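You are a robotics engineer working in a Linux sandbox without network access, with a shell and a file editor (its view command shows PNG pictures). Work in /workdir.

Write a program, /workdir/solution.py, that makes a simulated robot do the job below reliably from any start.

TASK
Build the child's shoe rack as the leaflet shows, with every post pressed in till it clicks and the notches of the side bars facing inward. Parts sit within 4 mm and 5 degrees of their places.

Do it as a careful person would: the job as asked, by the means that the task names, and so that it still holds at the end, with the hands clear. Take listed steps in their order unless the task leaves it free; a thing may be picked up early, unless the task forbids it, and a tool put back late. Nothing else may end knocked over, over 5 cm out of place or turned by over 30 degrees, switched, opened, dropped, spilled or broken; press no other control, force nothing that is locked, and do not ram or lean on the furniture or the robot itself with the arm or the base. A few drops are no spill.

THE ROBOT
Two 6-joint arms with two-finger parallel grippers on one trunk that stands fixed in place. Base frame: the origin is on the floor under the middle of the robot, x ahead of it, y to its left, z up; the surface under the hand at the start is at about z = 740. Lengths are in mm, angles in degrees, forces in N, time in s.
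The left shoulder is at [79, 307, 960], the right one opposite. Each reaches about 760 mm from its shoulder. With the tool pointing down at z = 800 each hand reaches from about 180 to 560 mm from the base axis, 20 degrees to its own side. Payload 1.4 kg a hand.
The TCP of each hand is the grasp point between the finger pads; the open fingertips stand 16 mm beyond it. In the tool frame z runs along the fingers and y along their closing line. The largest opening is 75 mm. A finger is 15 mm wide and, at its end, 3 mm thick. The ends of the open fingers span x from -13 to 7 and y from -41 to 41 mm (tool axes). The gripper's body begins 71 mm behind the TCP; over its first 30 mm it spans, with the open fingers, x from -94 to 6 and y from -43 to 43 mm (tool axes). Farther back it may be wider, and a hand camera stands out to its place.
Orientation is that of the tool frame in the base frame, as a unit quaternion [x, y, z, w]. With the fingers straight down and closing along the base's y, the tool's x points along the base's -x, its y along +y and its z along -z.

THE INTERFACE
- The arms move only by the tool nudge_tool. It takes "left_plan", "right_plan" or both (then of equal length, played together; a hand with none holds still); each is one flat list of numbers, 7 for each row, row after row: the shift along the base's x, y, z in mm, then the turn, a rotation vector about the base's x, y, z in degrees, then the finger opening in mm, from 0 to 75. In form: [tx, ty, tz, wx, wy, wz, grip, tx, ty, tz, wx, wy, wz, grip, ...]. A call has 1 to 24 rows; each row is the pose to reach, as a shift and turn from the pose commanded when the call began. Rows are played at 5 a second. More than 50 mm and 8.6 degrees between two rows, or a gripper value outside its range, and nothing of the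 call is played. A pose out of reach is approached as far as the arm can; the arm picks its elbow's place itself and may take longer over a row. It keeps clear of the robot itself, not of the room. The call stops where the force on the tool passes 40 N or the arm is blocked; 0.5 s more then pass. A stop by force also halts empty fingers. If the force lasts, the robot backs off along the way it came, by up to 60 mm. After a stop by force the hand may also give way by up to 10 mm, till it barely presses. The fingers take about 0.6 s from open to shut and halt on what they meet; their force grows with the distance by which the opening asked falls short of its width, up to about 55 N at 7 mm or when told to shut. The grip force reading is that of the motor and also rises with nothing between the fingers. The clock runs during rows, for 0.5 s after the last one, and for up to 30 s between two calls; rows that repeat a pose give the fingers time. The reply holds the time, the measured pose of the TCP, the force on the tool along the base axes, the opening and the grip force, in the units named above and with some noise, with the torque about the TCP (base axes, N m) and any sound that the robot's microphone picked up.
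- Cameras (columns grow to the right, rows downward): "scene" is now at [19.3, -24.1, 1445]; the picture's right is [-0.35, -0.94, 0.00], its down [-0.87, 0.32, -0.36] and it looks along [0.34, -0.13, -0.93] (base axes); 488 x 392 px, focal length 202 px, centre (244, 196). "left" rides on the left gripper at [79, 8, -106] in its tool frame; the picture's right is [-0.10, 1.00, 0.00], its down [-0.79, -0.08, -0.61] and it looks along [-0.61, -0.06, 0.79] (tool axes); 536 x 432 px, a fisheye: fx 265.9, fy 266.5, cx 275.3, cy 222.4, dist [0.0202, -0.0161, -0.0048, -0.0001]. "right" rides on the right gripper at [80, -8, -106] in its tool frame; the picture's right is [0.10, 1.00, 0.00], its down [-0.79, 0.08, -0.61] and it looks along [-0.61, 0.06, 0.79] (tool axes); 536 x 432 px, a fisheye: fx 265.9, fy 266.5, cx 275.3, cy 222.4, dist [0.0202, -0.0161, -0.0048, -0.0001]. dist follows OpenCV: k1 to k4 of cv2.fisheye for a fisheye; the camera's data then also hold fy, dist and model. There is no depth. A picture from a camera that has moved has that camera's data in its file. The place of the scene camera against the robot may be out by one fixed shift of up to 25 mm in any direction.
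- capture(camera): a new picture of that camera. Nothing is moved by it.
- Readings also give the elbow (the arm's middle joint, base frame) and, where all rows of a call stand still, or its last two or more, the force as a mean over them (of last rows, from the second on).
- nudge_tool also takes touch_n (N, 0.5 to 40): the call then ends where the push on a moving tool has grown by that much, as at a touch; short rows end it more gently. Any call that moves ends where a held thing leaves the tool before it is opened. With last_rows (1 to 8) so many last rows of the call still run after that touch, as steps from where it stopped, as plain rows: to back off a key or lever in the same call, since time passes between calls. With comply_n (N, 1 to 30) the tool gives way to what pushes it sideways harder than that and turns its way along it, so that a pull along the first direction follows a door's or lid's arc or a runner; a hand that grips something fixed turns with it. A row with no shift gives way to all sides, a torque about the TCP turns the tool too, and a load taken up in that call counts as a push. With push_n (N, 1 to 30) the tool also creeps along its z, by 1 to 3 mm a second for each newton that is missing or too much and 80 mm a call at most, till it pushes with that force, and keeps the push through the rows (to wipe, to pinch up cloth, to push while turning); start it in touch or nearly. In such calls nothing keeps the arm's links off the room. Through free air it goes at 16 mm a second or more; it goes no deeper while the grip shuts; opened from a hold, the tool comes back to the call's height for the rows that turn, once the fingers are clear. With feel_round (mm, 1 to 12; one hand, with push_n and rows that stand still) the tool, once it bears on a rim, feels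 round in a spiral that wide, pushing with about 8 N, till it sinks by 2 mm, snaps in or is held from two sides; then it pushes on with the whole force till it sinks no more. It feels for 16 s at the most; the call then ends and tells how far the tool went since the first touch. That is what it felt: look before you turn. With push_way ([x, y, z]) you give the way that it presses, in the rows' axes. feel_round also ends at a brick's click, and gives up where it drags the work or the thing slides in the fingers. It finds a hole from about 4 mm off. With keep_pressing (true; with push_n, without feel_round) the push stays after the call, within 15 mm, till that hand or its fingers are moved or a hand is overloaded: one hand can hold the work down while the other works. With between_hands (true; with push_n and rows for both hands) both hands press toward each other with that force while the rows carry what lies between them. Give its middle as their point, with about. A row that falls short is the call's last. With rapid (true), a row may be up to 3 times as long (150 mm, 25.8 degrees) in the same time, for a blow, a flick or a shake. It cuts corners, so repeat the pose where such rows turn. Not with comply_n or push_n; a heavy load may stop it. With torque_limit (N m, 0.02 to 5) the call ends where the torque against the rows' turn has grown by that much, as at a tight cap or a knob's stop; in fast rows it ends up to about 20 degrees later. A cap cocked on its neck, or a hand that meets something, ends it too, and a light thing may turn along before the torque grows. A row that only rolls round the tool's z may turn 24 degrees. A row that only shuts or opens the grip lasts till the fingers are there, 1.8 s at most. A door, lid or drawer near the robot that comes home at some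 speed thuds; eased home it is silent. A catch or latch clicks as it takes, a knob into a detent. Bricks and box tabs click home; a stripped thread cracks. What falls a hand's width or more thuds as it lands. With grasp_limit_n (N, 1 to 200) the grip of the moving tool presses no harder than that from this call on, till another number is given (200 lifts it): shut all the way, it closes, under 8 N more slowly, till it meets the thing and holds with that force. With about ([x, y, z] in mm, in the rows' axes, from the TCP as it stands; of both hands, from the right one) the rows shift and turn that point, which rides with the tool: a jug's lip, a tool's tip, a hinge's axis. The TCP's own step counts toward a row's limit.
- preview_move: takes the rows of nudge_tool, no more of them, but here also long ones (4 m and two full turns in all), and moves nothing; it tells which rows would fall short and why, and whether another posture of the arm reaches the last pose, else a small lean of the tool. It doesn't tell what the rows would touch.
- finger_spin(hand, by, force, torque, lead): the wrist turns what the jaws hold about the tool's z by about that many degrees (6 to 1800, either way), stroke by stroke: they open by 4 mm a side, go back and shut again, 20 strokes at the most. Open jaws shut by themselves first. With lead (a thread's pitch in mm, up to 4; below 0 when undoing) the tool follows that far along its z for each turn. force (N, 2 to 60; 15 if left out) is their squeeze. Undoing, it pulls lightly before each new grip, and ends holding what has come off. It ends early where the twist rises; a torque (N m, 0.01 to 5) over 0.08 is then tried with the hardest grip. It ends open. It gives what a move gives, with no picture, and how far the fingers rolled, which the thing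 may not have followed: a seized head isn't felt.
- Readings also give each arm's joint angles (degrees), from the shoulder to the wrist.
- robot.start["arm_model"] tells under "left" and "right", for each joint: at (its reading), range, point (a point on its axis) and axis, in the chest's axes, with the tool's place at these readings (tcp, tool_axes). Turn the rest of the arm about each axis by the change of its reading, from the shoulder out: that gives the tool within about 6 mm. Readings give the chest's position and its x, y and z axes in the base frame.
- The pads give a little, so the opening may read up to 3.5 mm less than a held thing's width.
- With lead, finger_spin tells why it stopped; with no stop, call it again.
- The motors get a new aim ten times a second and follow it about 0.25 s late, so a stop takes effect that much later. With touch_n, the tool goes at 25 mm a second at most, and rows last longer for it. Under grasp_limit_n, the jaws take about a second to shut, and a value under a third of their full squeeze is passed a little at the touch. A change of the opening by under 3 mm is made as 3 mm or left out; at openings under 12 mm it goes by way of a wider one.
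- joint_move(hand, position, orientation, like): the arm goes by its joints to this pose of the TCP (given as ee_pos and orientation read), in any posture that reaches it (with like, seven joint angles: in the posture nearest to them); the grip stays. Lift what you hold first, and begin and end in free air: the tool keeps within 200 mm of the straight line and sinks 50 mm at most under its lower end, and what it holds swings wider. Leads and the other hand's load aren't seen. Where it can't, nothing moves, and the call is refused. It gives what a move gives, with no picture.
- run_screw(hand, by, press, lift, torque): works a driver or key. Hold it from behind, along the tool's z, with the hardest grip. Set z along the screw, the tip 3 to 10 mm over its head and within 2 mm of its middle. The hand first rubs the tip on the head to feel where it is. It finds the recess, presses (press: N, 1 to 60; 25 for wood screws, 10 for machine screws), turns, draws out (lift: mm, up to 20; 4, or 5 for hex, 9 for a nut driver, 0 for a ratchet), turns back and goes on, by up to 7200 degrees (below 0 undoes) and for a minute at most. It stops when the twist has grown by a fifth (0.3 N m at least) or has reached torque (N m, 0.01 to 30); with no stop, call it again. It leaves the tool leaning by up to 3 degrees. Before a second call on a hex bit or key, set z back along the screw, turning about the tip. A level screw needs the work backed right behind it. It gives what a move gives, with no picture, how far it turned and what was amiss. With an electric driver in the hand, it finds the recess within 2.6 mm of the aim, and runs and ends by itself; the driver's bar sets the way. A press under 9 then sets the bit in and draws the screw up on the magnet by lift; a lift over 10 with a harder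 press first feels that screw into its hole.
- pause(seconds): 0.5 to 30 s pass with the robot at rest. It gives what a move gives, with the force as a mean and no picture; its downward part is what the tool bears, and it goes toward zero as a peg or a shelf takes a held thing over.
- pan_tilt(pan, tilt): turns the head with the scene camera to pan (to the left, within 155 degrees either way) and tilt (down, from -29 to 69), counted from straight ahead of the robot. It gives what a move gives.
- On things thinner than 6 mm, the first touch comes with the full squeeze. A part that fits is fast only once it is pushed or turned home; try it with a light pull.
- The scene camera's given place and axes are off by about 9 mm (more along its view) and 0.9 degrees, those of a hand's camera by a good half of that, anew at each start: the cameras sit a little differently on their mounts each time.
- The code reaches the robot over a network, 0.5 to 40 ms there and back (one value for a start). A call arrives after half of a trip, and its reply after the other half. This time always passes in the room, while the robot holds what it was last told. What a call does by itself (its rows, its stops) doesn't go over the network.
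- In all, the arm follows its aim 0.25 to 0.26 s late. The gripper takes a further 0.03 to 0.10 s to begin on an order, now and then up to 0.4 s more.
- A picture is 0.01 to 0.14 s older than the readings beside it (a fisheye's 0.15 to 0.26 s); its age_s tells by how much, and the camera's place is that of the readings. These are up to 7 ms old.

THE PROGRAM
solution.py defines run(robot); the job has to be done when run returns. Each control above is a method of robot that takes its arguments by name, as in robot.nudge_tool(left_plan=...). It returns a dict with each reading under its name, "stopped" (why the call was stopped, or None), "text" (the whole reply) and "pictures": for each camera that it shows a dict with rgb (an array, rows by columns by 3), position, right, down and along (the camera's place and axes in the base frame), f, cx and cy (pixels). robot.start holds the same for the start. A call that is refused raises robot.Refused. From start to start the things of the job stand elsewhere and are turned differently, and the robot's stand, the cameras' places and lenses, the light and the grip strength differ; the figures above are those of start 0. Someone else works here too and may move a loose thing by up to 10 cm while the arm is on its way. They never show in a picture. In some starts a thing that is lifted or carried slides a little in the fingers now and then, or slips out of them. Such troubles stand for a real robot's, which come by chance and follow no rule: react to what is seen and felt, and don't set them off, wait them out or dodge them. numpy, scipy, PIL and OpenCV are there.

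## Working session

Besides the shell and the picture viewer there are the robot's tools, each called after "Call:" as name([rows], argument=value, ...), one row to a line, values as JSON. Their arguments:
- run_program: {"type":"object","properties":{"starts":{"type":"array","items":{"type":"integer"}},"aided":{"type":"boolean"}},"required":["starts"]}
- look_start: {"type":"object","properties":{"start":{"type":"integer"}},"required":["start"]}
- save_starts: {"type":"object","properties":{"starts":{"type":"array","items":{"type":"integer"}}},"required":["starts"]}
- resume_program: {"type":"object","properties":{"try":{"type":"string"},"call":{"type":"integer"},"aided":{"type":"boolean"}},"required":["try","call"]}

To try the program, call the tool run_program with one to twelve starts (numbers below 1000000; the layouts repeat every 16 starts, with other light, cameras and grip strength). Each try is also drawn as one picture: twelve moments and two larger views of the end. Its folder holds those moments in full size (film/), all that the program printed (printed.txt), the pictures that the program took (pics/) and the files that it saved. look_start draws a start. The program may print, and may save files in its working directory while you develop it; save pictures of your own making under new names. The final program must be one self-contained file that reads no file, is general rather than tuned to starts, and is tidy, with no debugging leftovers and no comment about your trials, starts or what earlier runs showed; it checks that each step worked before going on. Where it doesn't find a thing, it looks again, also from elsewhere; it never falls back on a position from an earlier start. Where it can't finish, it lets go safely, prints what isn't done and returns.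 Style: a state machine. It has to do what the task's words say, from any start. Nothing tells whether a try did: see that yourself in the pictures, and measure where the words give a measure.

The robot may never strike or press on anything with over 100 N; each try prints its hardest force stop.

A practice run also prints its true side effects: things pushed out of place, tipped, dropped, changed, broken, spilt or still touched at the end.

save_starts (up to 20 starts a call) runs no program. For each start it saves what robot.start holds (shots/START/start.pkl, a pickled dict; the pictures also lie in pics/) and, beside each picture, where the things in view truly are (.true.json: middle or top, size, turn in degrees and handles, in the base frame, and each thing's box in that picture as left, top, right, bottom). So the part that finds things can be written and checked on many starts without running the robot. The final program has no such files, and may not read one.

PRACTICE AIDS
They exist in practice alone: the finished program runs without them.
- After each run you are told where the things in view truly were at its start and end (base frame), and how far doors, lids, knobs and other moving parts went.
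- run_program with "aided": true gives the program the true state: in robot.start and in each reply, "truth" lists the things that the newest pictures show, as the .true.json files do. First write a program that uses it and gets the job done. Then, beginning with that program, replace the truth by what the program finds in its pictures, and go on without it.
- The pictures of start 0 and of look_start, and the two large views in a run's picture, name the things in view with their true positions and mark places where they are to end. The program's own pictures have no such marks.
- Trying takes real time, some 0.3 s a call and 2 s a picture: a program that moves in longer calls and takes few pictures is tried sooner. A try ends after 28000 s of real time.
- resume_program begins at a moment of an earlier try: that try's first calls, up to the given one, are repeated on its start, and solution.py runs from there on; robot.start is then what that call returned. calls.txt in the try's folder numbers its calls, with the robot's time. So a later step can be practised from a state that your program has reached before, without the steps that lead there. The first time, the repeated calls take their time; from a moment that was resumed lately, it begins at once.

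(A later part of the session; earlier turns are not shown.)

```bash
cd /workdir; grep -v "^      #" runs/017_start4/trace.txt | sed -e 's/known 21//' -e 's/ [a-z][a-z][0-9]*:[0-9/]*//g' | cut -c1-200 | sed -n 126,260p; python - <<'EOF'
import pickle
for t in pickle.load(open('/workdir/runs/017_start4/snaps/truth320.pkl','rb'))[:5]: print(t)
EOF
```

```text
#485 secure: lower near rail 
    look #490 left 0.4s  | shelf [-7.5 -4.2 -0.8]; rail [-8.3 -6.2 -2.1]
       seat misfit [ 0.2 -0.   0.9  0.   0.   0.2] unsure z 1.33
    look #491 right 0.2s  | shelf [-7.3 -4.3 -0.8]; rail [-10.1  -5.2  -1.7]
       seat misfit [ 1.3 -0.9  0.7  3.3 -1.2 -0.5] unsure z 1.12
#491 choose: lower near rail 
#491 pick: upper far left post ('left', 2.0, array([607.6, 333.5, 845.1]), array([ 0.5, -0.5, -0.7]))
    look #496 left 0.4s  | shelf [-7.  -4.4 -0.7]; post [-4.5 -5.5  0.2]
#502 carry: upper far left post 
#502 fit: upper far left post ('left', 1.0, array([534. , 109.3, 966.6]), array([ 0.2, -0.6, -0.7]))
    look #505 left 0.4s  | shelf [-6.7 -5.1 -0.8]; post [-6.5 -4.2  0.6]
       misfit [  0.2  -1.5 -41.6] unsure 0.79
    look #508 right 0.3s  | shelf [-6.4 -3.9 -0.7]; post [-6.5 -2.6  0.5]
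       misfit [  0.2  -1.8 -41.4] unsure 0.53
       hovered [ -1.1  -0.2 -19.8]
    look #517 right 0.3s  | shelf [-6.2 -3.7 -0.7]; post [-6.4 -2.8 -0.1]
       misfit [ -1.1  -0.2 -19.8] unsure 1.18
       hovered [ -0.9  -0.2 -22.3]
#521 secure: upper far left post 
     press 16
#529 choose: upper far left post 
#529 pick: upper far right post ('left', 6.8, array([605. , 280.9, 845.9]), array([ 0.5, -0.1, -0.9]))
    look #532 left 0.2s  | shelf [-8.1 -5.6 -0.7]; post [ 69.6 171.5  -0.2]
#538 carry: upper far right post 
#538 hand_over: upper far right post ('left', 6.6, array([ 346.1,   39.9, 1147.7]), array([ 0.4, -0.9,  0.3]))
    look #543 left 0.2s  | shelf [-8.1 -5.6 -0.7]; post [-189.7 -106.9  223.4]
    look #548 right 0.2s  | shelf [-8.1 -5.3 -0.7]; post [-191.8 -105.9  221.7]
#556 carry: upper far right post 
#556 fit: upper far right post ('right', 0.4, array([ 483.7, -207.3,  966.3]), array([ 0.4,  0.3, -0.9]))
    look #559 right 0.4s  | shelf [-6.9 -4.6 -0.7]; post [-11.2  -7.2 166.7]
       misfit [  2.9   0.6 -45.7] unsure 1.13
    look #562 left 0.2s  | shelf [-6.9 -4.6 -0.7]; post [ -9.4  -5.8 165.6]
       misfit [  2.1   0.2 -44.6] unsure 0.41
       hovered [  0.8  -0.6 -22. ]
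    look #565 left 0.4s  | shelf [-6.9 -4.6 -0.7]; post [ -8.1  -5.1 142.2]
       misfit [  1.5  -0.4 -21.2] unsure 0.65
       hovered [  0.9  -0.8 -22.5]
#571 secure: upper far right post 
     press 16
#579 choose: upper far right post 
#579 pick: upper near left post ('left', 0.6, array([605.1, 231.8, 845.9]), array([ 0.5, -0.1, -0.9]))
    look #582 left 0.3s  | shelf [-7.8 -4.5 -0.7]; post [ 68.6 121.5  -0.1]
#588 carry: upper near left post 
#588 fit: upper near left post ('left', 0.3, array([385.7, 125.6, 968.1]), array([ 0.5,  0.1, -0.9]))
    look #591 left 0.5s  | shelf [-6.6 -4.2 -0.7]; post [-153.    16.9   39. ]
       misfit [  7.8   1.8 -39.5] unsure 5.92
    look #594 right 0.3s  | shelf [-6.8 -4.  -0.7]; post [-151.6   16.9   39.2]
       misfit [  3.1   1.9 -39.7] unsure 0.52
       hovered [  0.4  -0.7 -24.9]
    look #597 right 0.3s  | shelf [-7.  -4.  -0.7]; post [ -6.5  -2.5 146.4]
       misfit [  0.2  -0.8 -24.9] unsure 0.61
       hovered [  0.2  -0.8 -24.9]
#599 secure: upper near left post 
     press 16
#607 choose: upper near left post 
#607 pick: upper near right post ('left', 2.9, array([607.4, 184.2, 844.7]), array([ 0.3, -0.6, -0.7]))
    look #612 left 0.4s  | shelf [-7.4 -5.7 -0.7]; post [68.  71.6 -0.3]
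#618 carry: upper near right post 
#618 fit: upper near right post ('left', 2.0, array([ 341.8, -180.5,  966.2]), array([ 0.5, -0.4, -0.7]))
    look #627 left 0.4s  | shelf [-6.2 -3.2 -0.7]; post [-16.8  -6.4 160. ]
       misfit [  8.    3.7 -38.6] unsure 0.85
    look #630 right 0.4s  | shelf [-6.7 -2.5 -0.6]; post [-15.3  -7.  159.5]
       misfit [  7.4   3.8 -38.1] unsure 0.43
       hovered [ -1.3   0.2 -22.8]
    look #637 right 0.4s  | shelf [-6.8 -2.4 -0.6]; post [ -7.   -2.7 144. ]
       misfit [ -1.4   0.1 -22.5] unsure 0.77
       hovered [  0.2   0.3 -21.4]
#641 secure: upper near right post 
     press 16
#649 choose: upper near right post 
#649 pick: left top bar ('left', 1.4, array([409.8, 297.5, 762.5]), array([ 0.5, -0. , -0.9]))
    look #654 left 0.3s  | shelf [-7.3 -4.8 -0.6]; top bar [-5.4 -3.3  0.5]
#660 carry: left top bar 
#660 fit: left top bar ('left', 0.2, array([458.3, 115.8, 991.2]), array([ 0.5, -0.1, -0.9]))
    look #663 left 0.6s  | shelf [-6.9 -3.4 -0.6]; top bar [-5.2 -3.9  0.1]
       misfit [  0.4   1.5 -43.3   0.4   1.  -41.6] unsure 0.68
    look #666 right 0.2s  | shelf [-6.7 -3.7 -0.6]; top bar [-4.9 -3.2  0.2]
       misfit [  0.2   1.4 -43.1   0.2   1.1 -42.1] unsure 0.45
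       hovered [ -0.6   0.7 -23.2  -0.6   0.9 -23.1]
    look #669 right 0.2s  | shelf [-6.7 -3.9 -0.6]; top bar [-4.8 -2.8  0.2]
       misfit [ -0.9  -0.1 -22.7  -0.9  -0.4 -22.5] unsure 0.55
       hovered [ -0.7   0.5 -22.4  -0.8   0.1 -22.5]
    look #674 right 0.2s  | shelf [-6.6 -4.8 -0.6]; top bar [-4.  -1.5  0.3]
       misfit [ -1.5  -2.4 -10.6  -1.5  -2.5 -14.8] unsure 0.80
    look #677 left 0.3s  | shelf [-5.7 -3.7 -0.6]; top bar [-3.8 -4.4  1.3]
       misfit [ -0.2  -0.1 -24.5   0.1   1.1 -28.8] unsure 0.70
       hovered [  0.6  -0.7 -23.4   0.7  -0.3 -23.1]
    look #682 right 0.3s  | shelf [-6.  -4.1 -0.6]; top bar [-4.8 -2.8 -0.3]
       misfit [  0.6  -1.4 -22.3   0.5  -1.5 -21.8] unsure 0.51
       hovered [ -0.2  -0.1 -23.8  -0.2   0.1 -23.2]
    look #689 right 0.4s  | shelf [-6.7 -4.4 -0.6]; top bar [-4.7 -1.5  0.1]
       misfit [-0.9 -1.6 -1.  -1.  -2.5 -1.9] unsure 0.79
#689 secure: left top bar 
     press 10
    look #698 left 0.4s  | shelf [-7.1 -3.3 -0.6]; top bar [-5.9 -3.9  1.4]
       seat misfit [ 0.8 -0.5 -2.1  1.1  1.3 -1.4] unsure z 0.77
    look #699 right 0.2s  | shelf [-7.1 -3.9 -0.6]; top bar [-5.3 -3.8  0.6]
       seat misfit [ 0.  -1.2 -1.2  0.3  0.7 -0.7] unsure z 0.27
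#699 choose: left top bar 
#699 pick: right top bar ('left', 8.8, array([580.1, 403.5, 763.5]), array([ 0.2, -0. , -1. ]))
    look #702 left 0.2s  | shelf [-7.2 -3.9 -0.6]; top bar [53.3 -3.8 -0.1]
    look #705 left 0.5s  | shelf [-7.2 -3.9 -0.6]; top bar [53.2 -3.8 -0.1]
  TROUBLE the top bar is not where it was
#705 recover: right top bar 
#705 choose: right top bar 
#705 search: right top bar 
    look #708 left 0.5s  | shelf [-7.1 -4.3 -0.6]
#708 choose: right top bar 
#708 pick: right top bar ('left', 9.2, array([502.3, 404.8, 765. ]), array([-0., -0., -1.]))
    look #711 left 0.2s  | shelf [-7.2 -4.3 -0.6]; top bar [-5.  -3.8  0.2]
#717 carry: right top bar 
#717 set_down: right top bar ('left', 8.0, array([333.5,  16. , 763.4]), array([ 0.,  0., -1.]))
  TROUBLE the left arm finds no free way
#721 recover: right top bar 
#721 choose: right top bar 
#721 carry: right top bar 
#721 set_down: right top bar ('left', 8.3, array([333.5,  16. , 763.4]), array([ 0.,  0., -1.]))
  TROUBLE the left arm finds no free way
#721 recover: right top bar 
#721 choose: right top bar 
#721 carry: right top bar 
#721 set_down: right top bar ('left', 8.7, array([333.5,  16. , 763.4]), array([ 0.,  0., -1.]))
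  TROUBLE the left arm finds no free way
#721 recover: right top bar 
#721 choose: right top bar 
#721 carry: right top bar 
#721 set_down: right top bar ('left', 8.4, array([333.5,  16. , 763.4]), array([ 0.,  0., -1.]))
  TROUBLE the left arm finds no free way
#721 recover: right top bar 
#721 choose: right top bar 
#721 carry: right top bar 
#721 set_down: right top bar ('left', 8.5, array([333.5,  16. , 763.4]), array([ 0.,  0., -1.]))
  TROUBLE the left arm finds no free way
#721 recover: right top bar 
#721 choose: right top bar 
{'name': 'bottom shelf', 'centre': [447.0, -34.0, 753.0], 'size': [337.0, 171.0, 26.0], 'yaw': -98.0, 'tilt': 0, 'foot_top_z': [740.0, 766.0]}
{'name': 'middle side bar', 'centre': [424.0, -187.0, 868.0], 'size': [25.0, 170.0, 40.0], 'yaw': 82.0, 'tilt': 0, 'foot_top_z': [848.0, 888.0]}
{'name': 'middle side bar', 'centre': [470.0, 120.0, 868.0], 'size': [25.0, 170.0, 40.0], 'yaw': -98.0, 'tilt': 0, 'foot_top_z': [848.0, 888.0]}
{'name': 'rack rail', 'centre': [475.0, -261.0, 758.0], 'size': [320.0, 12.0, 12.0], 'yaw': 0.0, 'tilt': 9, 'foot_top_z': [751.0, 765.0]}
{'name': 'rack rail', 'centre': [486.0, -37.0, 897.0], 'size': [320.0, 12.0, 12.0], 'yaw': 83.0, 'tilt': 8, 'foot_top_z': [886.0, 908.0]}
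```

```bash
cd /workdir/dev; cat > t44.py <<'EOF'
from common import *
# zoom on the rail in looks of a run, fitted with the present code
def strip(job,v,t,poses,s=3,w=260,hh=90):
    b=job.belief; X=poses[-1][0]; P,o=job.sight.outline(v,RAIL,X,job.sight.surroundings(v.name,thing=t))
    U=v.pixels(apply(X,P)); u=(U.min(0)+U.max(0))/2
    img=cv2.resize((255*(v.rgb/255)**.8)[:,:,::-1].astype(np.uint8),None,fx=s,fy=s,interpolation=cv2.INTER_CUBIC)
    for X,col in poses:
        P,o=job.sight.outline(v,RAIL,X,job.sight.surroundings(v.name,thing=t))
        for p in (v.pixels(apply(X,P))+.5)*s-.5: cv2.circle(img,tuple(np.round(p*16).astype(int)),16,col,-1,cv2.LINE_AA,4)
    x0,y0=np.clip(u-[w/2,hh/2],0,[536-w,432-hh]).astype(int)*s
    return img[y0:y0+hh*s,x0:x0+w*s].copy()
run=int(sys.argv[1]); ims=[]
for n in map(int,sys.argv[2:]):
    job=snap(run,n); b=job.belief; h,p=picture(job.folder,n); t=job.move.part
    v=job.sight.view(h,p); job.sight.follow_all(v,[x for x in b.known() if x is not t])
    X0=inv(b.camera(h))@b.where(t); f=job.sight.follow(v,t)
    tr=[x for x in pickle.load(open(f'{job.folder}/snaps/truth{n:03d}.pkl','rb')) if x['name']=='rack rail']; c=b.where(t)[:3,3]
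    tr=min(tr,key=lambda x:norm(x['centre']-c))
    print(n,h,'share %.2f/%d'%(f.share,f.count),'err',c-tr['centre'],'tilt mm %.1f true %.0f'%(abs(b.where(t)[2,2])*320,np.diff(tr['foot_top_z'])[0]-12),'elev %.0f'%(np.arcsin(unit(b.camera(h)[:3,3]-c)[2])/DEG))
    im=strip(job,v,t,[(X0,(0,255,255)),(f.pose,(255,0,255))]); cv2.putText(im,str(n),(5,20),0,.6,(0,255,0),2); ims.append(im)
mont(ims,'/workdir/v/a.png',2,1)
EOF
python t44.py 17 315 320 357 371 379 408 449 477
```

```text
315 left share 0.87/69 err [-4.19 -8.1  -2.73] tilt mm 12.0 true 5 elev 24
320 left share 0.88/68 err [-3.62 -8.33 -1.93] tilt mm 0.3 true 10 elev 25
357 left share 0.87/61 err [-4.63 -6.86 -0.32] tilt mm 3.6 true 7 elev 5
371 left share 0.98/42 err [-5.55 -6.37 -0.79] tilt mm 8.3 true 7 elev 10
379 left share 0.72/64 err [-3.69 -5.7   4.64] tilt mm 0.4 true 4 elev 12
408 left share 0.70/64 err [-3.96 -6.5   5.08] tilt mm 0.4 true 4 elev 11
449 left share 0.93/94 err [-5.79 -6.56  1.58] tilt mm 7.0 true 13 elev 15
477 left share 0.77/65 err [-4.91 -5.31 -1.34] tilt mm 2.7 true 6 elev 9
```

View /workdir/v/a.png

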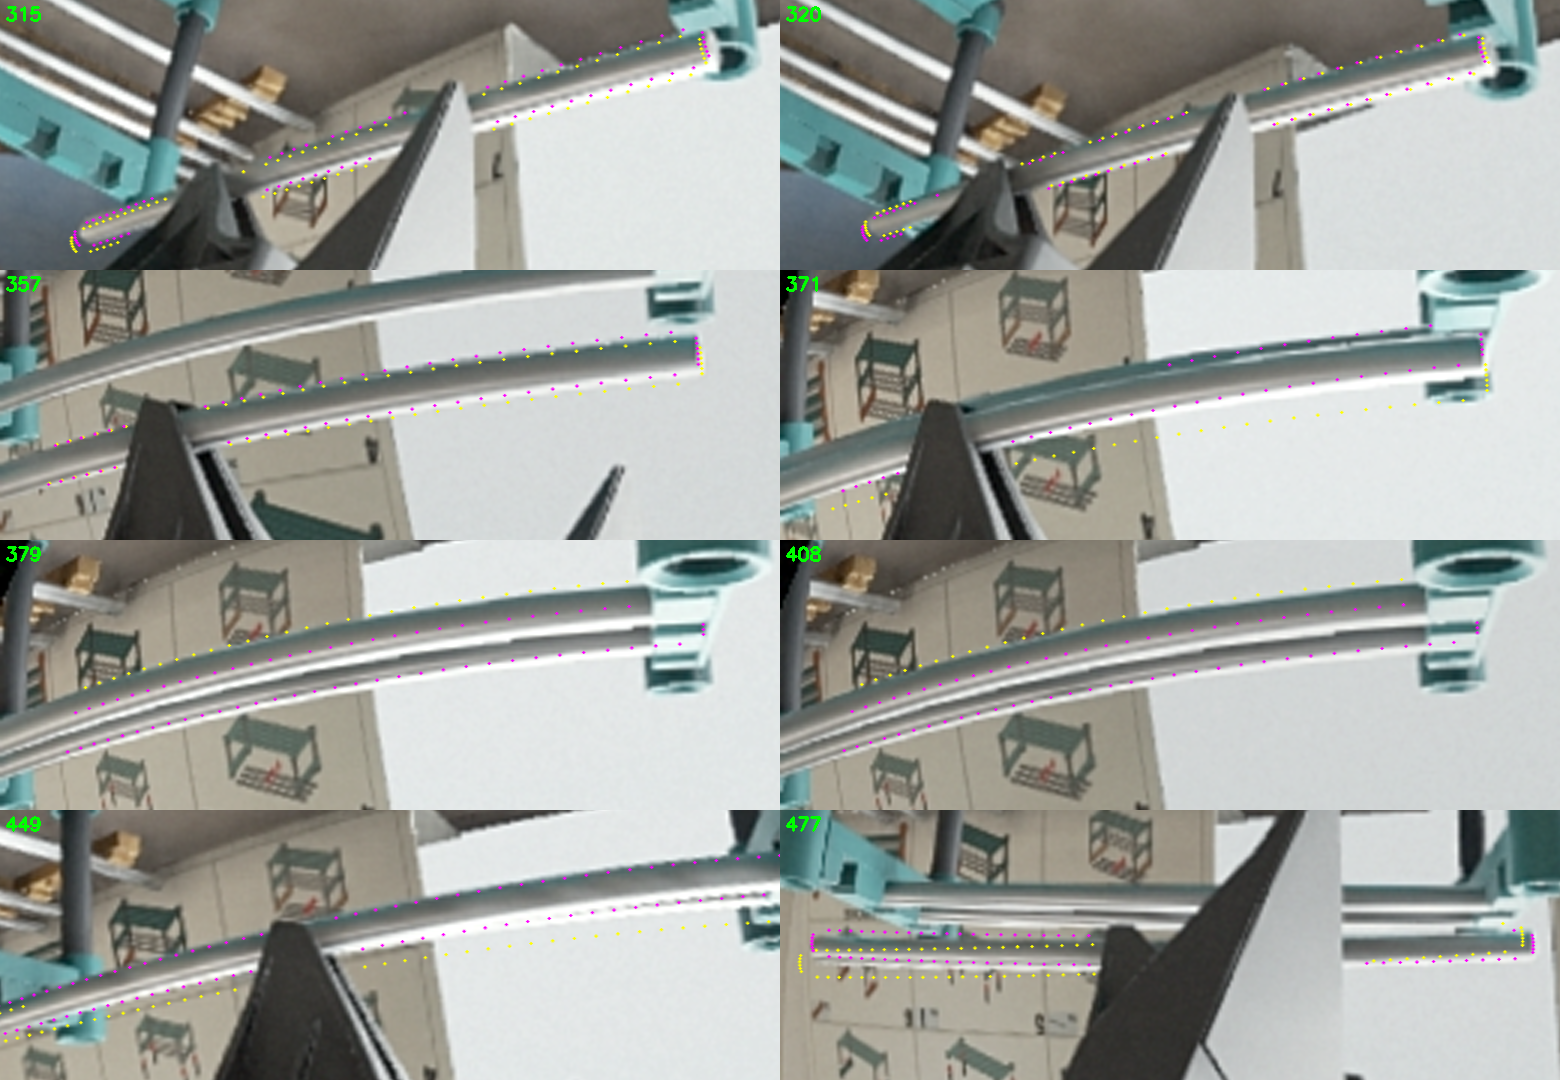

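```bash
cd /workdir/dev; cat > t45.py <<'EOF'
from common import *
run=int(sys.argv[1]); ims=[]
for n in map(int,sys.argv[2:]):
    job=snap(run,n); b=job.belief; h,p=picture(job.folder,n); t=job.move.part
    v=job.sight.view(h,p); job.sight.follow_all(v,[x for x in b.known() if x is not t]); f=job.sight.follow(v,t)
    T=pickle.load(open(f'{job.folder}/snaps/truth{n:03d}.pkl','rb')); c=b.where(t)[:3,3]
    tr=min([x for x in T if x['name']=='rack rail'],key=lambda x:norm(x['centre']-c))
    off=b.shelf.pose[:3,3]-[447,-33.6,740]; e=(c-off-tr['centre'])@b.shelf.pose[:3,:3]
    back=inv(b.camera(h)); X=back@b.where(t); Xt=back@shifted(b.where(t),off+tr['centre']-c)
    eye=inv(X)[:3,3]; s=np.sign(eye[2]); al=np.arctan2(abs(eye[2])-160,norm(eye[:2]))/DEG
    print(n,'err in shelf axes',e,'alpha %.0f'%al,'range %.0f'%norm(eye-[0,0,160*s]))
    k=10; size=36; u=v.pixels(apply(X,[0,0,160*s])); x0,y0=(u-size/2).astype(int)
    img=cv2.resize(v.rgb[y0:y0+size,x0:x0+size,::-1].astype(np.uint8),None,fx=k,fy=k,interpolation=cv2.INTER_NEAREST)
    for Y,col in((X,(255,0,255)),(Xt,(0,200,0))):
        for q in (v.pixels(apply(Y,RING*6+[0,0,160*s]))+.5-[x0,y0])*k: cv2.circle(img,tuple(np.round(q).astype(int)),2,col,-1)
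    cv2.putText(img,str(n),(5,20),0,.6,(0,0,255),2); ims.append(img)
mont(ims,'/workdir/v/a.png',4,1)
EOF
python t45.py 17 315 320 331 357 395 429 477 480
```

```text
315 err in shelf axes [-3.34 -2.38 -2.21] alpha 11 range 234
320 err in shelf axes [-3.33 -2.69 -1.41] alpha 13 range 231
331 err in shelf axes [-2.68 -1.82  1.39] alpha 14 range 230
357 err in shelf axes [-1.3  -0.53  0.13] alpha -3 range 219
395 err in shelf axes [-1.   -0.51  0.14] alpha -6 range 224
429 err in shelf axes [-0.58 -0.69 -0.69] alpha -17 range 256
477 err in shelf axes [-0.58 -2.04 -0.6 ] alpha -13 range 328
480 err in shelf axes [ 0.32 -0.82 -0.53] alpha -14 range 332
```

View /workdir/v/a.png

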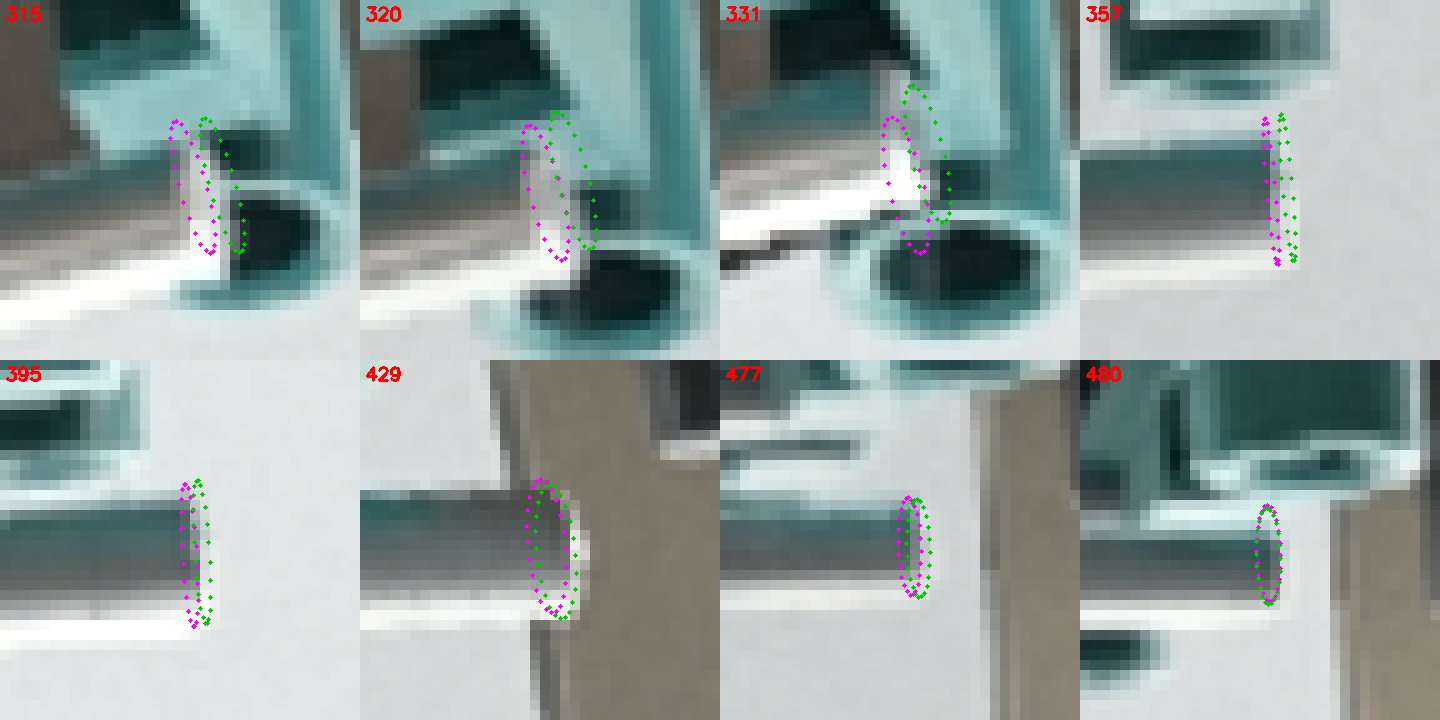

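```bash
cd /workdir/dev; cat > t46.py <<'EOF'
from common import *
run=int(sys.argv[1]); ims=[]
for n in map(int,sys.argv[2:]):
    job=snap(run,n); b=job.belief; h,p=picture(job.folder,n); t=job.move.part
    v=job.sight.view(h,p); job.sight.follow_all(v,b.known())
    back=inv(b.camera(h)); X=back@b.where(t); s=np.sign(inv(X)[2,3])
    k=8; size=90; u=v.pixels(apply(X,[0,0,160*s]))+[0,-22]; x0,y0=(u-size/2).astype(int)
    img=cv2.resize(v.rgb[y0:y0+size,x0:x0+size,::-1].astype(np.uint8),None,fx=k,fy=k,interpolation=cv2.INTER_CUBIC)
    for x in b.known():
        if not x.built: continue
        Y=back@b.where(x); P,o=job.sight.outline(v,x.kind,Y,job.sight.surroundings(h,thing=x))
        for q in (v.pixels(apply(Y,P))+.5-[x0,y0])*k: cv2.circle(img,tuple(np.round(q).astype(int)),2,(255,0,255),-1)
        if x.kind in BARS:
            P=x.kind.shape.points; eye=inv(Y)[:3,3]; P=P[x.kind.shape.cast(eye,unit(P-eye))>norm(P-eye)-.5]
            for q in (v.pixels(apply(Y,P))+.5-[x0,y0])*k: cv2.circle(img,tuple(np.round(q).astype(int)),1,(0,0,255),-1)
            print(n,'bar in shelf',between(np.eye(4),inv(b.shelf.pose)@x.pose)[:3])
    cv2.putText(img,str(n),(5,20),0,.6,(0,0,255),2); ims.append(img)
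mont(ims,'/workdir/v/a.png',2,1)
EOF
python t46.py 17 315 357
```

```text
315 bar in shelf [155.52   0.38 107.69]
315 bar in shelf [-156.02    0.18  107.7 ]
357 bar in shelf [155.71   0.23 107.45]
357 bar in shelf [-156.14   -0.13  107.7 ]
```

View /workdir/v/a.png

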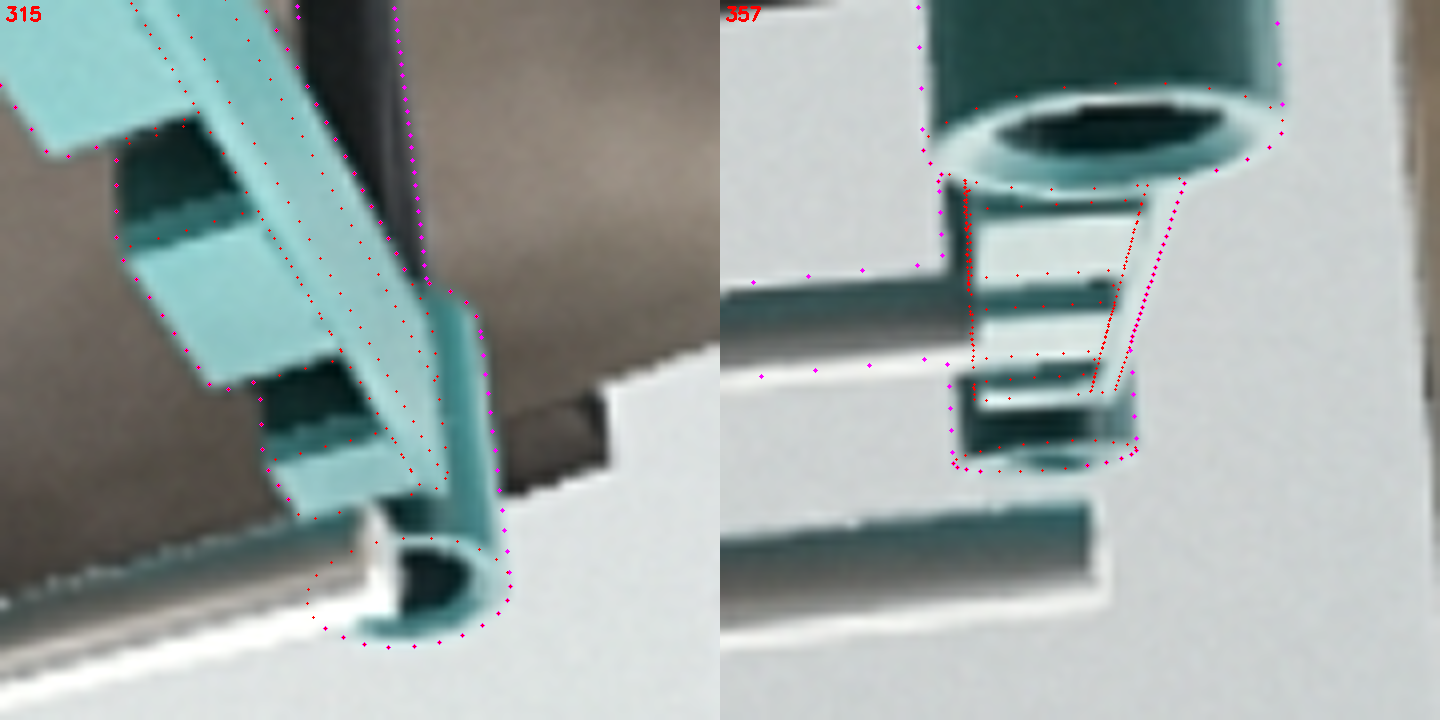

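```bash
cd /workdir/dev; cat > e6.py <<'EOF'
from ed import sub
sub('src/d_sight.py',
'''        Whatever the rail mirrors, it looks alike all along; so its end is the first sharp change on the way out.
''','''        Whatever the rail mirrors, it looks alike all along; so the first sharp change on the way out is its bevel.
''',
'steps = np.arange(-reach - 10, reach + 3, 0.25)\n        lines = apply(X, rim[:, None] + mm * steps[:, None] * way)','steps = np.arange(-reach - 10, reach + 3, 0.25)\n        lines = apply(X, rim[:, None] + (mm * steps[:, None] - BEVEL) * way)',
'''        A seventh unknown is how much wider or narrower than it is the thing looks.
''','''        A seventh unknown is how much wider the thing looks than it is. The glint along the top of a rail is passed over.
''',
'np.linalg.inv(doubt), 0.3 if soft else 3','np.linalg.inv(doubt), 3',
'''            if soft:
                moves = view.linearise(X, points * UP, out)[2]
''','''            trust = 4 * min(1, 80 / len(uv)) * ~(soft & ~rim & (out @ (view.given @ X)[2, :3] > 0.6))
            if soft:
                moves = view.linearise(X, points * UP, out)[2]
''',
'weight = found * 4 * min(1, 80 / len(J)) / (1','weight = found * trust / (1',
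'floor = spread([0.7, 0.7, 0.3], 0.15) if soft else spread(0.15, 0.3 / kind.length / DEG)',
'floor = spread([0.8, 0.8, 0.5], 1 / (np.ptp(points[:, 2]) + 1) / DEG) if soft else spread(0.15, 0.3 / kind.length / DEG)')
sub('src/b_shapes.py','GROOVES = np.arange(-100, 101, 40)','GROOVES = np.arange(-100, 101, 40)\nBEVEL = 1.3','108.0, 133.0','108.0, 134.0','Rod(6, 320, 5.8)','Rod(6, 320, 5.6)')
sub('src/h_job.py',
'''                      for row, y in rows])''','''                      for row, y in rows[::-1]])''',
('    def watch(self, hand, part, place','    # Taking hold.'),
'''    def watch(self, hand, part, place, **wishes):
        """The hand looks at the feet of a part from the side, along the jaws if it is held; at a rail, at its nearer end."""
        T = self.belief.where(part)
        points = feet(part.kind, T)
        across = self.belief.tool(part.hand)[:3, 1] if part.hand else np.cross(UP, T[:3, :3] @ part.kind.axis)
        if part.kind is RAIL:
            end = points[norm(points - self.belief.kin[hand].points[0]).argmin()]
            points = np.array([end, end + 0.3 * (place[:3, 3] - end)])
            across = 3 * unit(self.belief.shelf.pose[:3, 1] + 0.65 * UP)
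        points = np.vstack([points + rise * UP for rise in (-25, 0, 15)])
        return self.look_at(hand, points, 210, across=across, **wishes)

''')
EOF
python e6.py; python t44.py 17 315 320 357 371 379 408 449 477; python t45.py 17 315 320 331 357 395 429 477 480; cat f0.txt | uniq -c | cut -c1-260
```

```text
315 left share 0.82/71 err [-3.92 -6.69 -2.76] tilt mm 9.5 true 5 elev 24
320 left share 0.81/68 err [-3.39 -7.5  -2.73] tilt mm 0.8 true 10 elev 25
357 left share 0.85/62 err [-4.47 -5.7  -0.11] tilt mm 1.8 true 7 elev 5
371 left share 0.95/39 err [-5.37 -5.3  -0.93] tilt mm 7.4 true 7 elev 10
379 left share 0.72/64 err [-4.16 -5.78  3.97] tilt mm 1.4 true 4 elev 12
408 left share 0.72/64 err [-4.44 -6.6   4.33] tilt mm 0.7 true 4 elev 12
449 left share 0.82/93 err [-6.32 -5.56  1.84] tilt mm 7.8 true 13 elev 15
477 left share 0.93/74 err [-5.57 -4.64  0.66] tilt mm 4.9 true 6 elev 9
315 err in shelf axes [-1.93 -2.4  -2.24] alpha 11 range 233
320 err in shelf axes [-2.5  -2.79 -2.21] alpha 13 range 231
331 err in shelf axes [-3.72 -1.72  2.84] alpha 14 range 230
357 err in shelf axes [-0.16 -0.51  0.34] alpha -4 range 219
395 err in shelf axes [ 0.09 -0.51  0.5 ] alpha -6 range 224
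429 err in shelf axes [ 0.15 -0.38 -0.32] alpha -18 range 256
477 err in shelf axes [-0.09 -1.27  1.41] alpha -14 range 327
480 err in shelf axes [ 0.99 -0.29  0.52] alpha -14 range 331
      4 right top bar, set_down: the left arm finds no free way
      1 The rack is built.
      1 L15 163s calls 280 pics 118 rows 2683 worst (-3, 'pick', 'left top bar', 'left') Ppl0 fl0 Ppl3 fl2 Ppl0 fl0 Ppl1 fl1 Mpl1 fl0 Mpl8 sl Mpr2 fr0 Rpr2 fr1 Rpr1 fr1 Rpr1 fr1 Ppl0 fl0 Ppl7 fl3 Ppl0 fl0 Ppl2 fl1 Tpl6 sl sl sl sl sl Tpr1 fr0 Tpl10 sl Tpl1 fl0
      3 left top bar, pick: the left arm finds no free way
      1 The rack is built.
      1 L0 122s calls 292 pics 119 rows 2772 worst (0, 'pick', 'right top bar', 'right') Ppl0 fl0 Ppr1 fr0 Ppl0 fl0 Ppr1 fr0 Mpl7 sl Mpr1 fr0 Mpl9 sl Mpr1 fr0 Rpr1 fr1 Rpr1 fr1 Rpr1 fr0 Ppl1 fl0 Ppr2 fr0 Ppl0 fl0 Ppr2 fr0 Tpl7 sl Tpr2 fr0 Tpl12 Tpl13 Tpl15 Tpl
      5 right top bar, set_down: the left arm finds no free way
      1 The rack is built.
      1 L1 175s calls 263 pics 113 rows 2537 worst (0, 'pick', 'upper middle rail', 'right') Ppl0 fl0 Ppl1 fl1 Ppl0 fl0 Ppl1 fl0 Mpl1 fl0 Mpl2 fl0 Rpr3 fr1 Rpr3 fr1 Rpr2 fr0 Ppl0 fl0 Ppl2 fl2 Ppl0 fl0 Ppl1 fl0 Tpl1 fl0 Tpl16 sl sl sl sl sl sl Tpr4 fr1 Rpl8 fl2
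     11 right top bar, set_down: the left arm finds no free way
      1 Not done: right top bar, upper far rail, upper middle rail, upper near rail
      1 L2 255s calls 225 pics 86 rows 2143 worst (2, 'pick', 'left top bar', 'left') Ppl0 fl0 Ppl1 fl1 Ppl0 fl0 Ppl1 fl1 Mpl1 fl0 Mpl8 sl Mpr1 fr0 Rpr2 fr1 Rpr2 fr1 Rpr1 fr1 Ppl0 fl0 Ppl3 fl2 Ppl0 fl0 Ppl1 fl1 Tpl4 fl0 Tpl12 sl Tpl6 sl sl sl sl sl sl sl sl sl
      1 right middle bar, set_down: the left arm finds no free way
      4 right top bar, set_down: the left arm finds no free way
      7 right top bar, recover: a pose is out of reach
      1 the left hand is not parked: a pose is out of reach
      1 the right hand is not parked: a pose is out of reach
      1 Not done: right top bar, upper far rail, upper middle rail, upper near rail
      1 L3 102s calls 224 pics 89 rows 2071 worst (1, 'pick', 'right top bar', 'left') Ppl1 fl1 Ppr6 fr1 Ppl0 fl0 Ppl3 fl2 Mpl1 fl0 Mpl6 sl sl Mpr2 fr0 Rpr2 fr2 Rpr2 fr1 Rpr2 fr0 Ppl2 fl2 Ppl7 hl fr0 Ppl1 fl0 Ppl7 hl fr0 Tpl5 fl0 Tpl19 sl sl sl sl
      1 The rack is built.
      1 L5 50s calls 279 pics 117 rows 2723 worst (-9, 'pick', 'right middle bar', 'right') Ppl0 fl0 Ppr1 fr0 Ppl0 fl0 Ppl4 fl1 Mpl1 fl0 Mpl8 sl Mpr2 fr0 Rpr1 fr1 Rpr1 fr0 Rpr1 fr0 Ppl1 fl0 Ppr5 fr0 Ppl0 fl0 Ppl3 fl2 Tpl7 sl Tpl2 fl0 Tpl10 sl Tpr2 fr1 Rpr4 fr1
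      1 The rack is built.
      1 L7 55s calls 286 pics 119 rows 2781 worst (0, 'pick', 'upper near rail', 'right') Ppl0 fl0 Ppl6 fl6 Ppl0 fl0 Ppl1 fl1 Mpl1 fl0 Mpl6 sl Mpr1 fr0 Rpr3 fr1 Rpr2 fr1 Rpr1 fr1 Ppl1 fl0 Ppl7 hl fr1 Ppl0 fl0 Ppl3 fl2 Tpl7 sl Tpl2 fl0 Tpr10 sr Tpr1 fr0 Rpr7 fr
      1 upper far rail, fit: the right arm finds no free way
      1 The rack is built.
      1 L9 65s calls 294 pics 121 rows 2810 worst (4, 'pick', 'upper near rail', 'right') Ppl0 fl0 Ppl7 hl fr1 Ppl0 fl0 Ppl2 fl2 Mpl1 fl0 Mpl6 sl Mpr1 fr0 Rpr2 fr2 Rpr2 fr1 Rpr2 fr1 Ppl1 fl0 Ppl8 hl fr1 Ppl0 fl0 Ppl5 fl4 Tpl2 fl0 Tpl11 sl Tpl6 sl Tpr2 fr0 Rpr6
      2 left top bar, pick: the left arm finds no free way
      1 The rack is built.
      1 L11 98s calls 296 pics 123 rows 2781 worst (1, 'set_down', 'right top bar', 'left') Ppl1 fl0 Ppl7 hl fr1 Ppl0 fl0 Ppl7 hl fr0 Mpl1 fl0 Mpl7 sl Mpr1 fr0 Rpr2 fr1 Rpr2 fr1 Rpr2 fr1 Ppl1 fl0 Ppl10 hl fr2 Ppl1 fl0 Ppl9 hl fr0 Tpl2 Tpl3 Tpl3 fl0 Tpl9 sl Tpr
      1 right top bar, set_down: the left arm finds no free way
      1 The rack is built.
      1 L4 69s calls 294 pics 123 rows 2835 worst (0, 'pick', 'upper middle rail', 'right') Ppl1 fl1 Ppl7 hl fr0 Ppl0 fl0 Ppl1 fl1 Mpl1 fl0 Mpl6 sl Mpr1 fr0 Rpr3 fr1 Rpr2 fr0 Rpr2 fr1 Ppl2 fl1 Ppl7 hl fr0 Ppl1 fl0 Ppl3 fl2 Tpl7 sl Tpl2 fl0 Tpl13 sl Tpl7 sl sl 
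      1 The rack is built.
      1 L6 49s calls 279 pics 121 rows 2622 worst (1, 'pick', 'upper near rail', 'right') Ppl1 fl1 Ppl7 hl fr1 Ppl0 fl0 Ppl1 fl1 Mpl2 fl0 Mpl3 fl1 Rpr5 fr4 Rpr5 fr3 Rpr3 fr1 Ppl2 fl1 Ppl10 hl fr2 Ppl1 fl0 Ppl2 fl1 Tpl8 sl Tpl2 fl0 Tpl8 sl Tpr3 fr1 Rpr11 fr7 Rp
     11 right top bar, set_down: the left arm finds no free way
      1 Not done: right top bar, upper far rail, upper middle rail, upper near rail
      1 L8 206s calls 239 pics 90 rows 2229 worst (2, 'set_down', 'lower far left post', 'left') Tpl6 sl Ppl1 fl0 Ppl4 fl3 Ppl0 fl0 Ppl1 fl1 Mpl4 fl0 Mpl6 sl Mpl1 fl0 Rpr2 fr1 Rpr2 fr0 Rpr2 fr1 Ppl1 fl0 Ppl7 hl fr0 Ppl0 fl0 Ppl2 fl1 Tpl2 fl0 Tpl12 sl Tpl7 sl s
      1 right top bar, set_down: the left arm finds no free way
      1 The rack is built.
      1 L12 80s calls 288 pics 119 rows 2867 worst (1, 'pick', 'upper middle rail', 'right') Tpl1 sl Ppl0 fl0 Ppl1 fl1 Ppl0 fl0 Ppl1 fl1 Mpl1 fl0 Mpl5 fl4 Rpr2 fr2 Rpr1 fr1 Rpr1 fr1 Ppl0 fl0 Ppl3 fl2 Ppl0 fl0 Ppl1 fl1 Tpl1 fl0 Tpl12 sl Tpl7 sl sl Tpr2 fr1 Rpr7
      5 right top bar, pick: the right arm finds no free way
      1 The rack is built.
      1 L13 117s calls 280 pics 119 rows 2628 worst (-1, 'pick', 'right middle bar', 'right') Ppl1 fl1 Ppl7 hl fr1 Ppl0 fl0 Ppl3 fl2 Mpl1 fl0 Mpl8 sl Mpr2 fr0 Rpr3 fr1 Rpr3 fr1 Rpr2 fr1 Ppl2 fl1 Ppl7 hl fr1 Ppl1 fl0 Ppl7 fl4 Tpr1 Tpr1 Tpr1 Tpr1 Tpr1 Tpr1 fr0 T
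```

```bash
cd /workdir/dev; cat > t47.py <<'EOF'
from common import *
job=snap(17,721,'set_down'); b=job.belief; m=job.move; h=m.hand; kin=b.kin[h]; r=job.room; part=m.part
print('tool',m.tool, 'place',m.place[:3,3],heading(m.place[:3,1]),'now',b.angles(h)/DEG,b.tool(h)[:3,3], 'other',b.tool('right')[:3,3])
for d in range(0,330,25):
    q=kin.inverse(shifted(m.tool,d*UP)); B=r.body(h,q,job.arms[h].width,part)
    g=r.distance(B[:-UPPER_ARM]); print(d,q/DEG,'margin %.0f'%kin.margin(q),'things %.0f (ball %d/%d)'%(g.min(),g.argmin(),len(B)),'own %.0f'%r.own_gap(B),'all %.0f'%r.clearance(h,q,job.arms[h].width,part))
print('start',r.clearance(h,b.angles(h),job.arms[h].width,part))
print([(t.kind.name,t.pose[:3,3]) for t in b.known() if not t.built and not t.hand], r.low,r.high,r.window,r.leaflet,r.leaflet_end)
EOF
python t47.py
```

```text
tool [[  0.16   0.99   0.   333.54]
 [  0.99  -0.16   0.    16.05]
 [  0.    -0.    -1.   763.35]
 [  0.     0.     0.     1.  ]] place [329.31 -10.77 740.  ] -98.96400000004178 now [-12.    58.37  54.06  67.8   89.89 -15.88] [498.57 405.28 820.06] other [ 300.01 -470.39 1019.82]
0 [ 50.88  46.51  90.41  43.16  90.1  -48.09] margin 45 things -0 (ball 0/90) own 109 all -0
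25 [ 50.88  43.62  89.16  47.29  90.1  -48.09] margin 41 things 13 (ball 76/90) own 109 all 13
50 [ 50.88  41.08  87.35  51.65  90.1  -48.09] margin 36 things 15 (ball 76/90) own 114 all 15
75 [ 50.88  38.91  84.95  56.21  90.1  -48.09] margin 32 things 14 (ball 76/90) own 123 all 14
100 [ 50.88  37.15  81.94  60.98  90.1  -48.09] margin 27 things 10 (ball 76/90) own 136 all 10
125 [ 50.88  35.83  78.27  65.97  90.1  -48.09] margin 22 things 11 (ball 76/90) own 142 all 11
150 [ 50.88  35.01  73.86  71.2   90.1  -48.09] margin 17 things 15 (ball 76/90) own 147 all 15
175 [ 50.88  34.75  68.6   76.73  90.1  -48.09] margin 11 things 31 (ball 76/90) own 156 all 31
200 [ 50.88  35.15  62.26  82.66  90.1  -48.09] margin 5 things 45 (ball 0/90) own 168 all 45
225 [ 50.88  36.45  54.39  89.23  90.1  -48.09] margin -1 things 45 (ball 0/90) own 183 all 45
250 [ 50.88  39.16  43.94  96.98  90.1  -48.09] margin -9 things 45 (ball 0/90) own 199 all 45
275 [ 50.88  45.96  25.39 108.73  90.1  -48.09] margin -21 things 45 (ball 0/90) own 204 all 45
300 [ 50.88    nan    nan    nan  90.1  -48.09] margin -90 things nan (ball 0/90) own nan all nan
325 [ 50.88    nan    nan    nan  90.1  -48.09] margin -90 things nan (ball 0/90) own nan all nan
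start 43.291790169891954
[('shelf', array([439.81, -38.33, 739.38])), ('post block', array([584.98, 256.37, 739.79])), ('rail holder', array([ 466.18, -358.05,  740.43])), ('rail', array([ 466.38, -377.89,  758.32])), ('rail', array([ 466.09, -338.53,  758.52])), ('rail', array([ 465.03, -258.2 ,  758.54]))] [ 298.84 -486.1 ] [675.53 509.82] 700.4170127516883 637.9170127516883 -70.8545118372503
```

```bash
cd /workdir/dev; cat > t48.py <<'EOF'
from common import *
# sequential replay of looks from a state snapshot, compared with the truth: t48.py run state last
run,c,last=map(int,sys.argv[1:4])
job=snap(run,c,'carry'); b=job.belief; t=b.held('right') or b.held('left'); job.unsettle(t)
ns=sorted(n for n in (int(f[-7:-4]) for f in glob.glob(job.folder+'/snaps/look*')) if c<n<=last)
for n in ns:
    j=snap(run,n); h,p=picture(job.folder,n)
    for hh in HANDS: b.moved(hh,j.belief.q[hh],j.belief.lean[hh],j.belief.opening[hh])
    v=job.sight.view(h,p); f=job.sight.follow_all(v,b.known())[t]
    T=pickle.load(open(f'{job.folder}/snaps/truth{n:03d}.pkl','rb')); cc=b.where(t)[:3,3]
    tr=min([x for x in T if x['name']=='rack rail'],key=lambda x:norm(x['centre']-cc))
    off=b.shelf.pose[:3,3]-[447,-33.6,740]; e=(cc-off-tr['centre'])@b.shelf.pose[:3,:3]
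    print(n,h,'share %.2f/%d'%(f.share,f.count),'err',e,'tilt %.1f'%(b.where(t)[2,2]*320),'unsure %.2f'%job.unsure(t),'z %.2f'%job.unsure(t,[2]))
EOF
python t48.py 17 305 320; python t48.py 17 351 360;  python t48.py 17 389 400; python t48.py 17 420 432; python t48.py 17 467 480
```

```text
312 right share 0.96/25 err [-4.39 -1.86  0.54] tilt -10.0 unsure 4.28 z 11.49
315 left share 0.64/70 err [ 2.45 -1.16  2.42] tilt 0.5 unsure 1.56 z 1.78
320 left share 0.59/64 err [ 2.91 -1.42  3.28] tilt 11.9 unsure 1.72 z 1.49
354 right share 1.00/32 err [-1.69 -1.1   0.49] tilt 1.5 unsure 2.96 z 8.89
357 left share 0.85/62 err [-0.3  -0.89  0.19] tilt -1.7 unsure 0.92 z 1.27
360 left share 0.30/33 err [ 0.76 -0.92  1.95] tilt 2.6 unsure 1.13 z 1.61
392 right share 1.00/30 err [-11.18  -0.7    5.24] tilt -1.8 unsure 3.35 z 8.89
395 left share 0.86/65 err [-0.09 -0.48  0.5 ] tilt 1.8 unsure 0.93 z 1.23
400 left share 0.58/33 err [-0.28 -0.15  1.05] tilt 2.4 unsure 1.04 z 1.51
423 right share 1.00/31 err [-13.06  -0.48   4.21] tilt 3.5 unsure 3.48 z 9.03
426 left share 0.77/81 err [-13.16  -0.55   1.2 ] tilt 0.9 unsure 3.33 z 1.23
429 left share 0.81/98 err [ 0.24 -0.4   0.25] tilt 0.1 unsure 0.97 z 0.82
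432 left share 0.89/61 err [-0.36  1.01  0.23] tilt -0.7 unsure 1.03 z 0.86
474 right share 1.00/24 err [-3.83 -0.54  2.7 ] tilt -12.1 unsure 4.07 z 9.36
477 left share 0.85/74 err [-0.25 -0.95  1.7 ] tilt -4.9 unsure 1.47 z 1.32
480 left share 0.73/48 err [1.08 0.52 2.07] tilt -3.1 unsure 1.45 z 1.05
```

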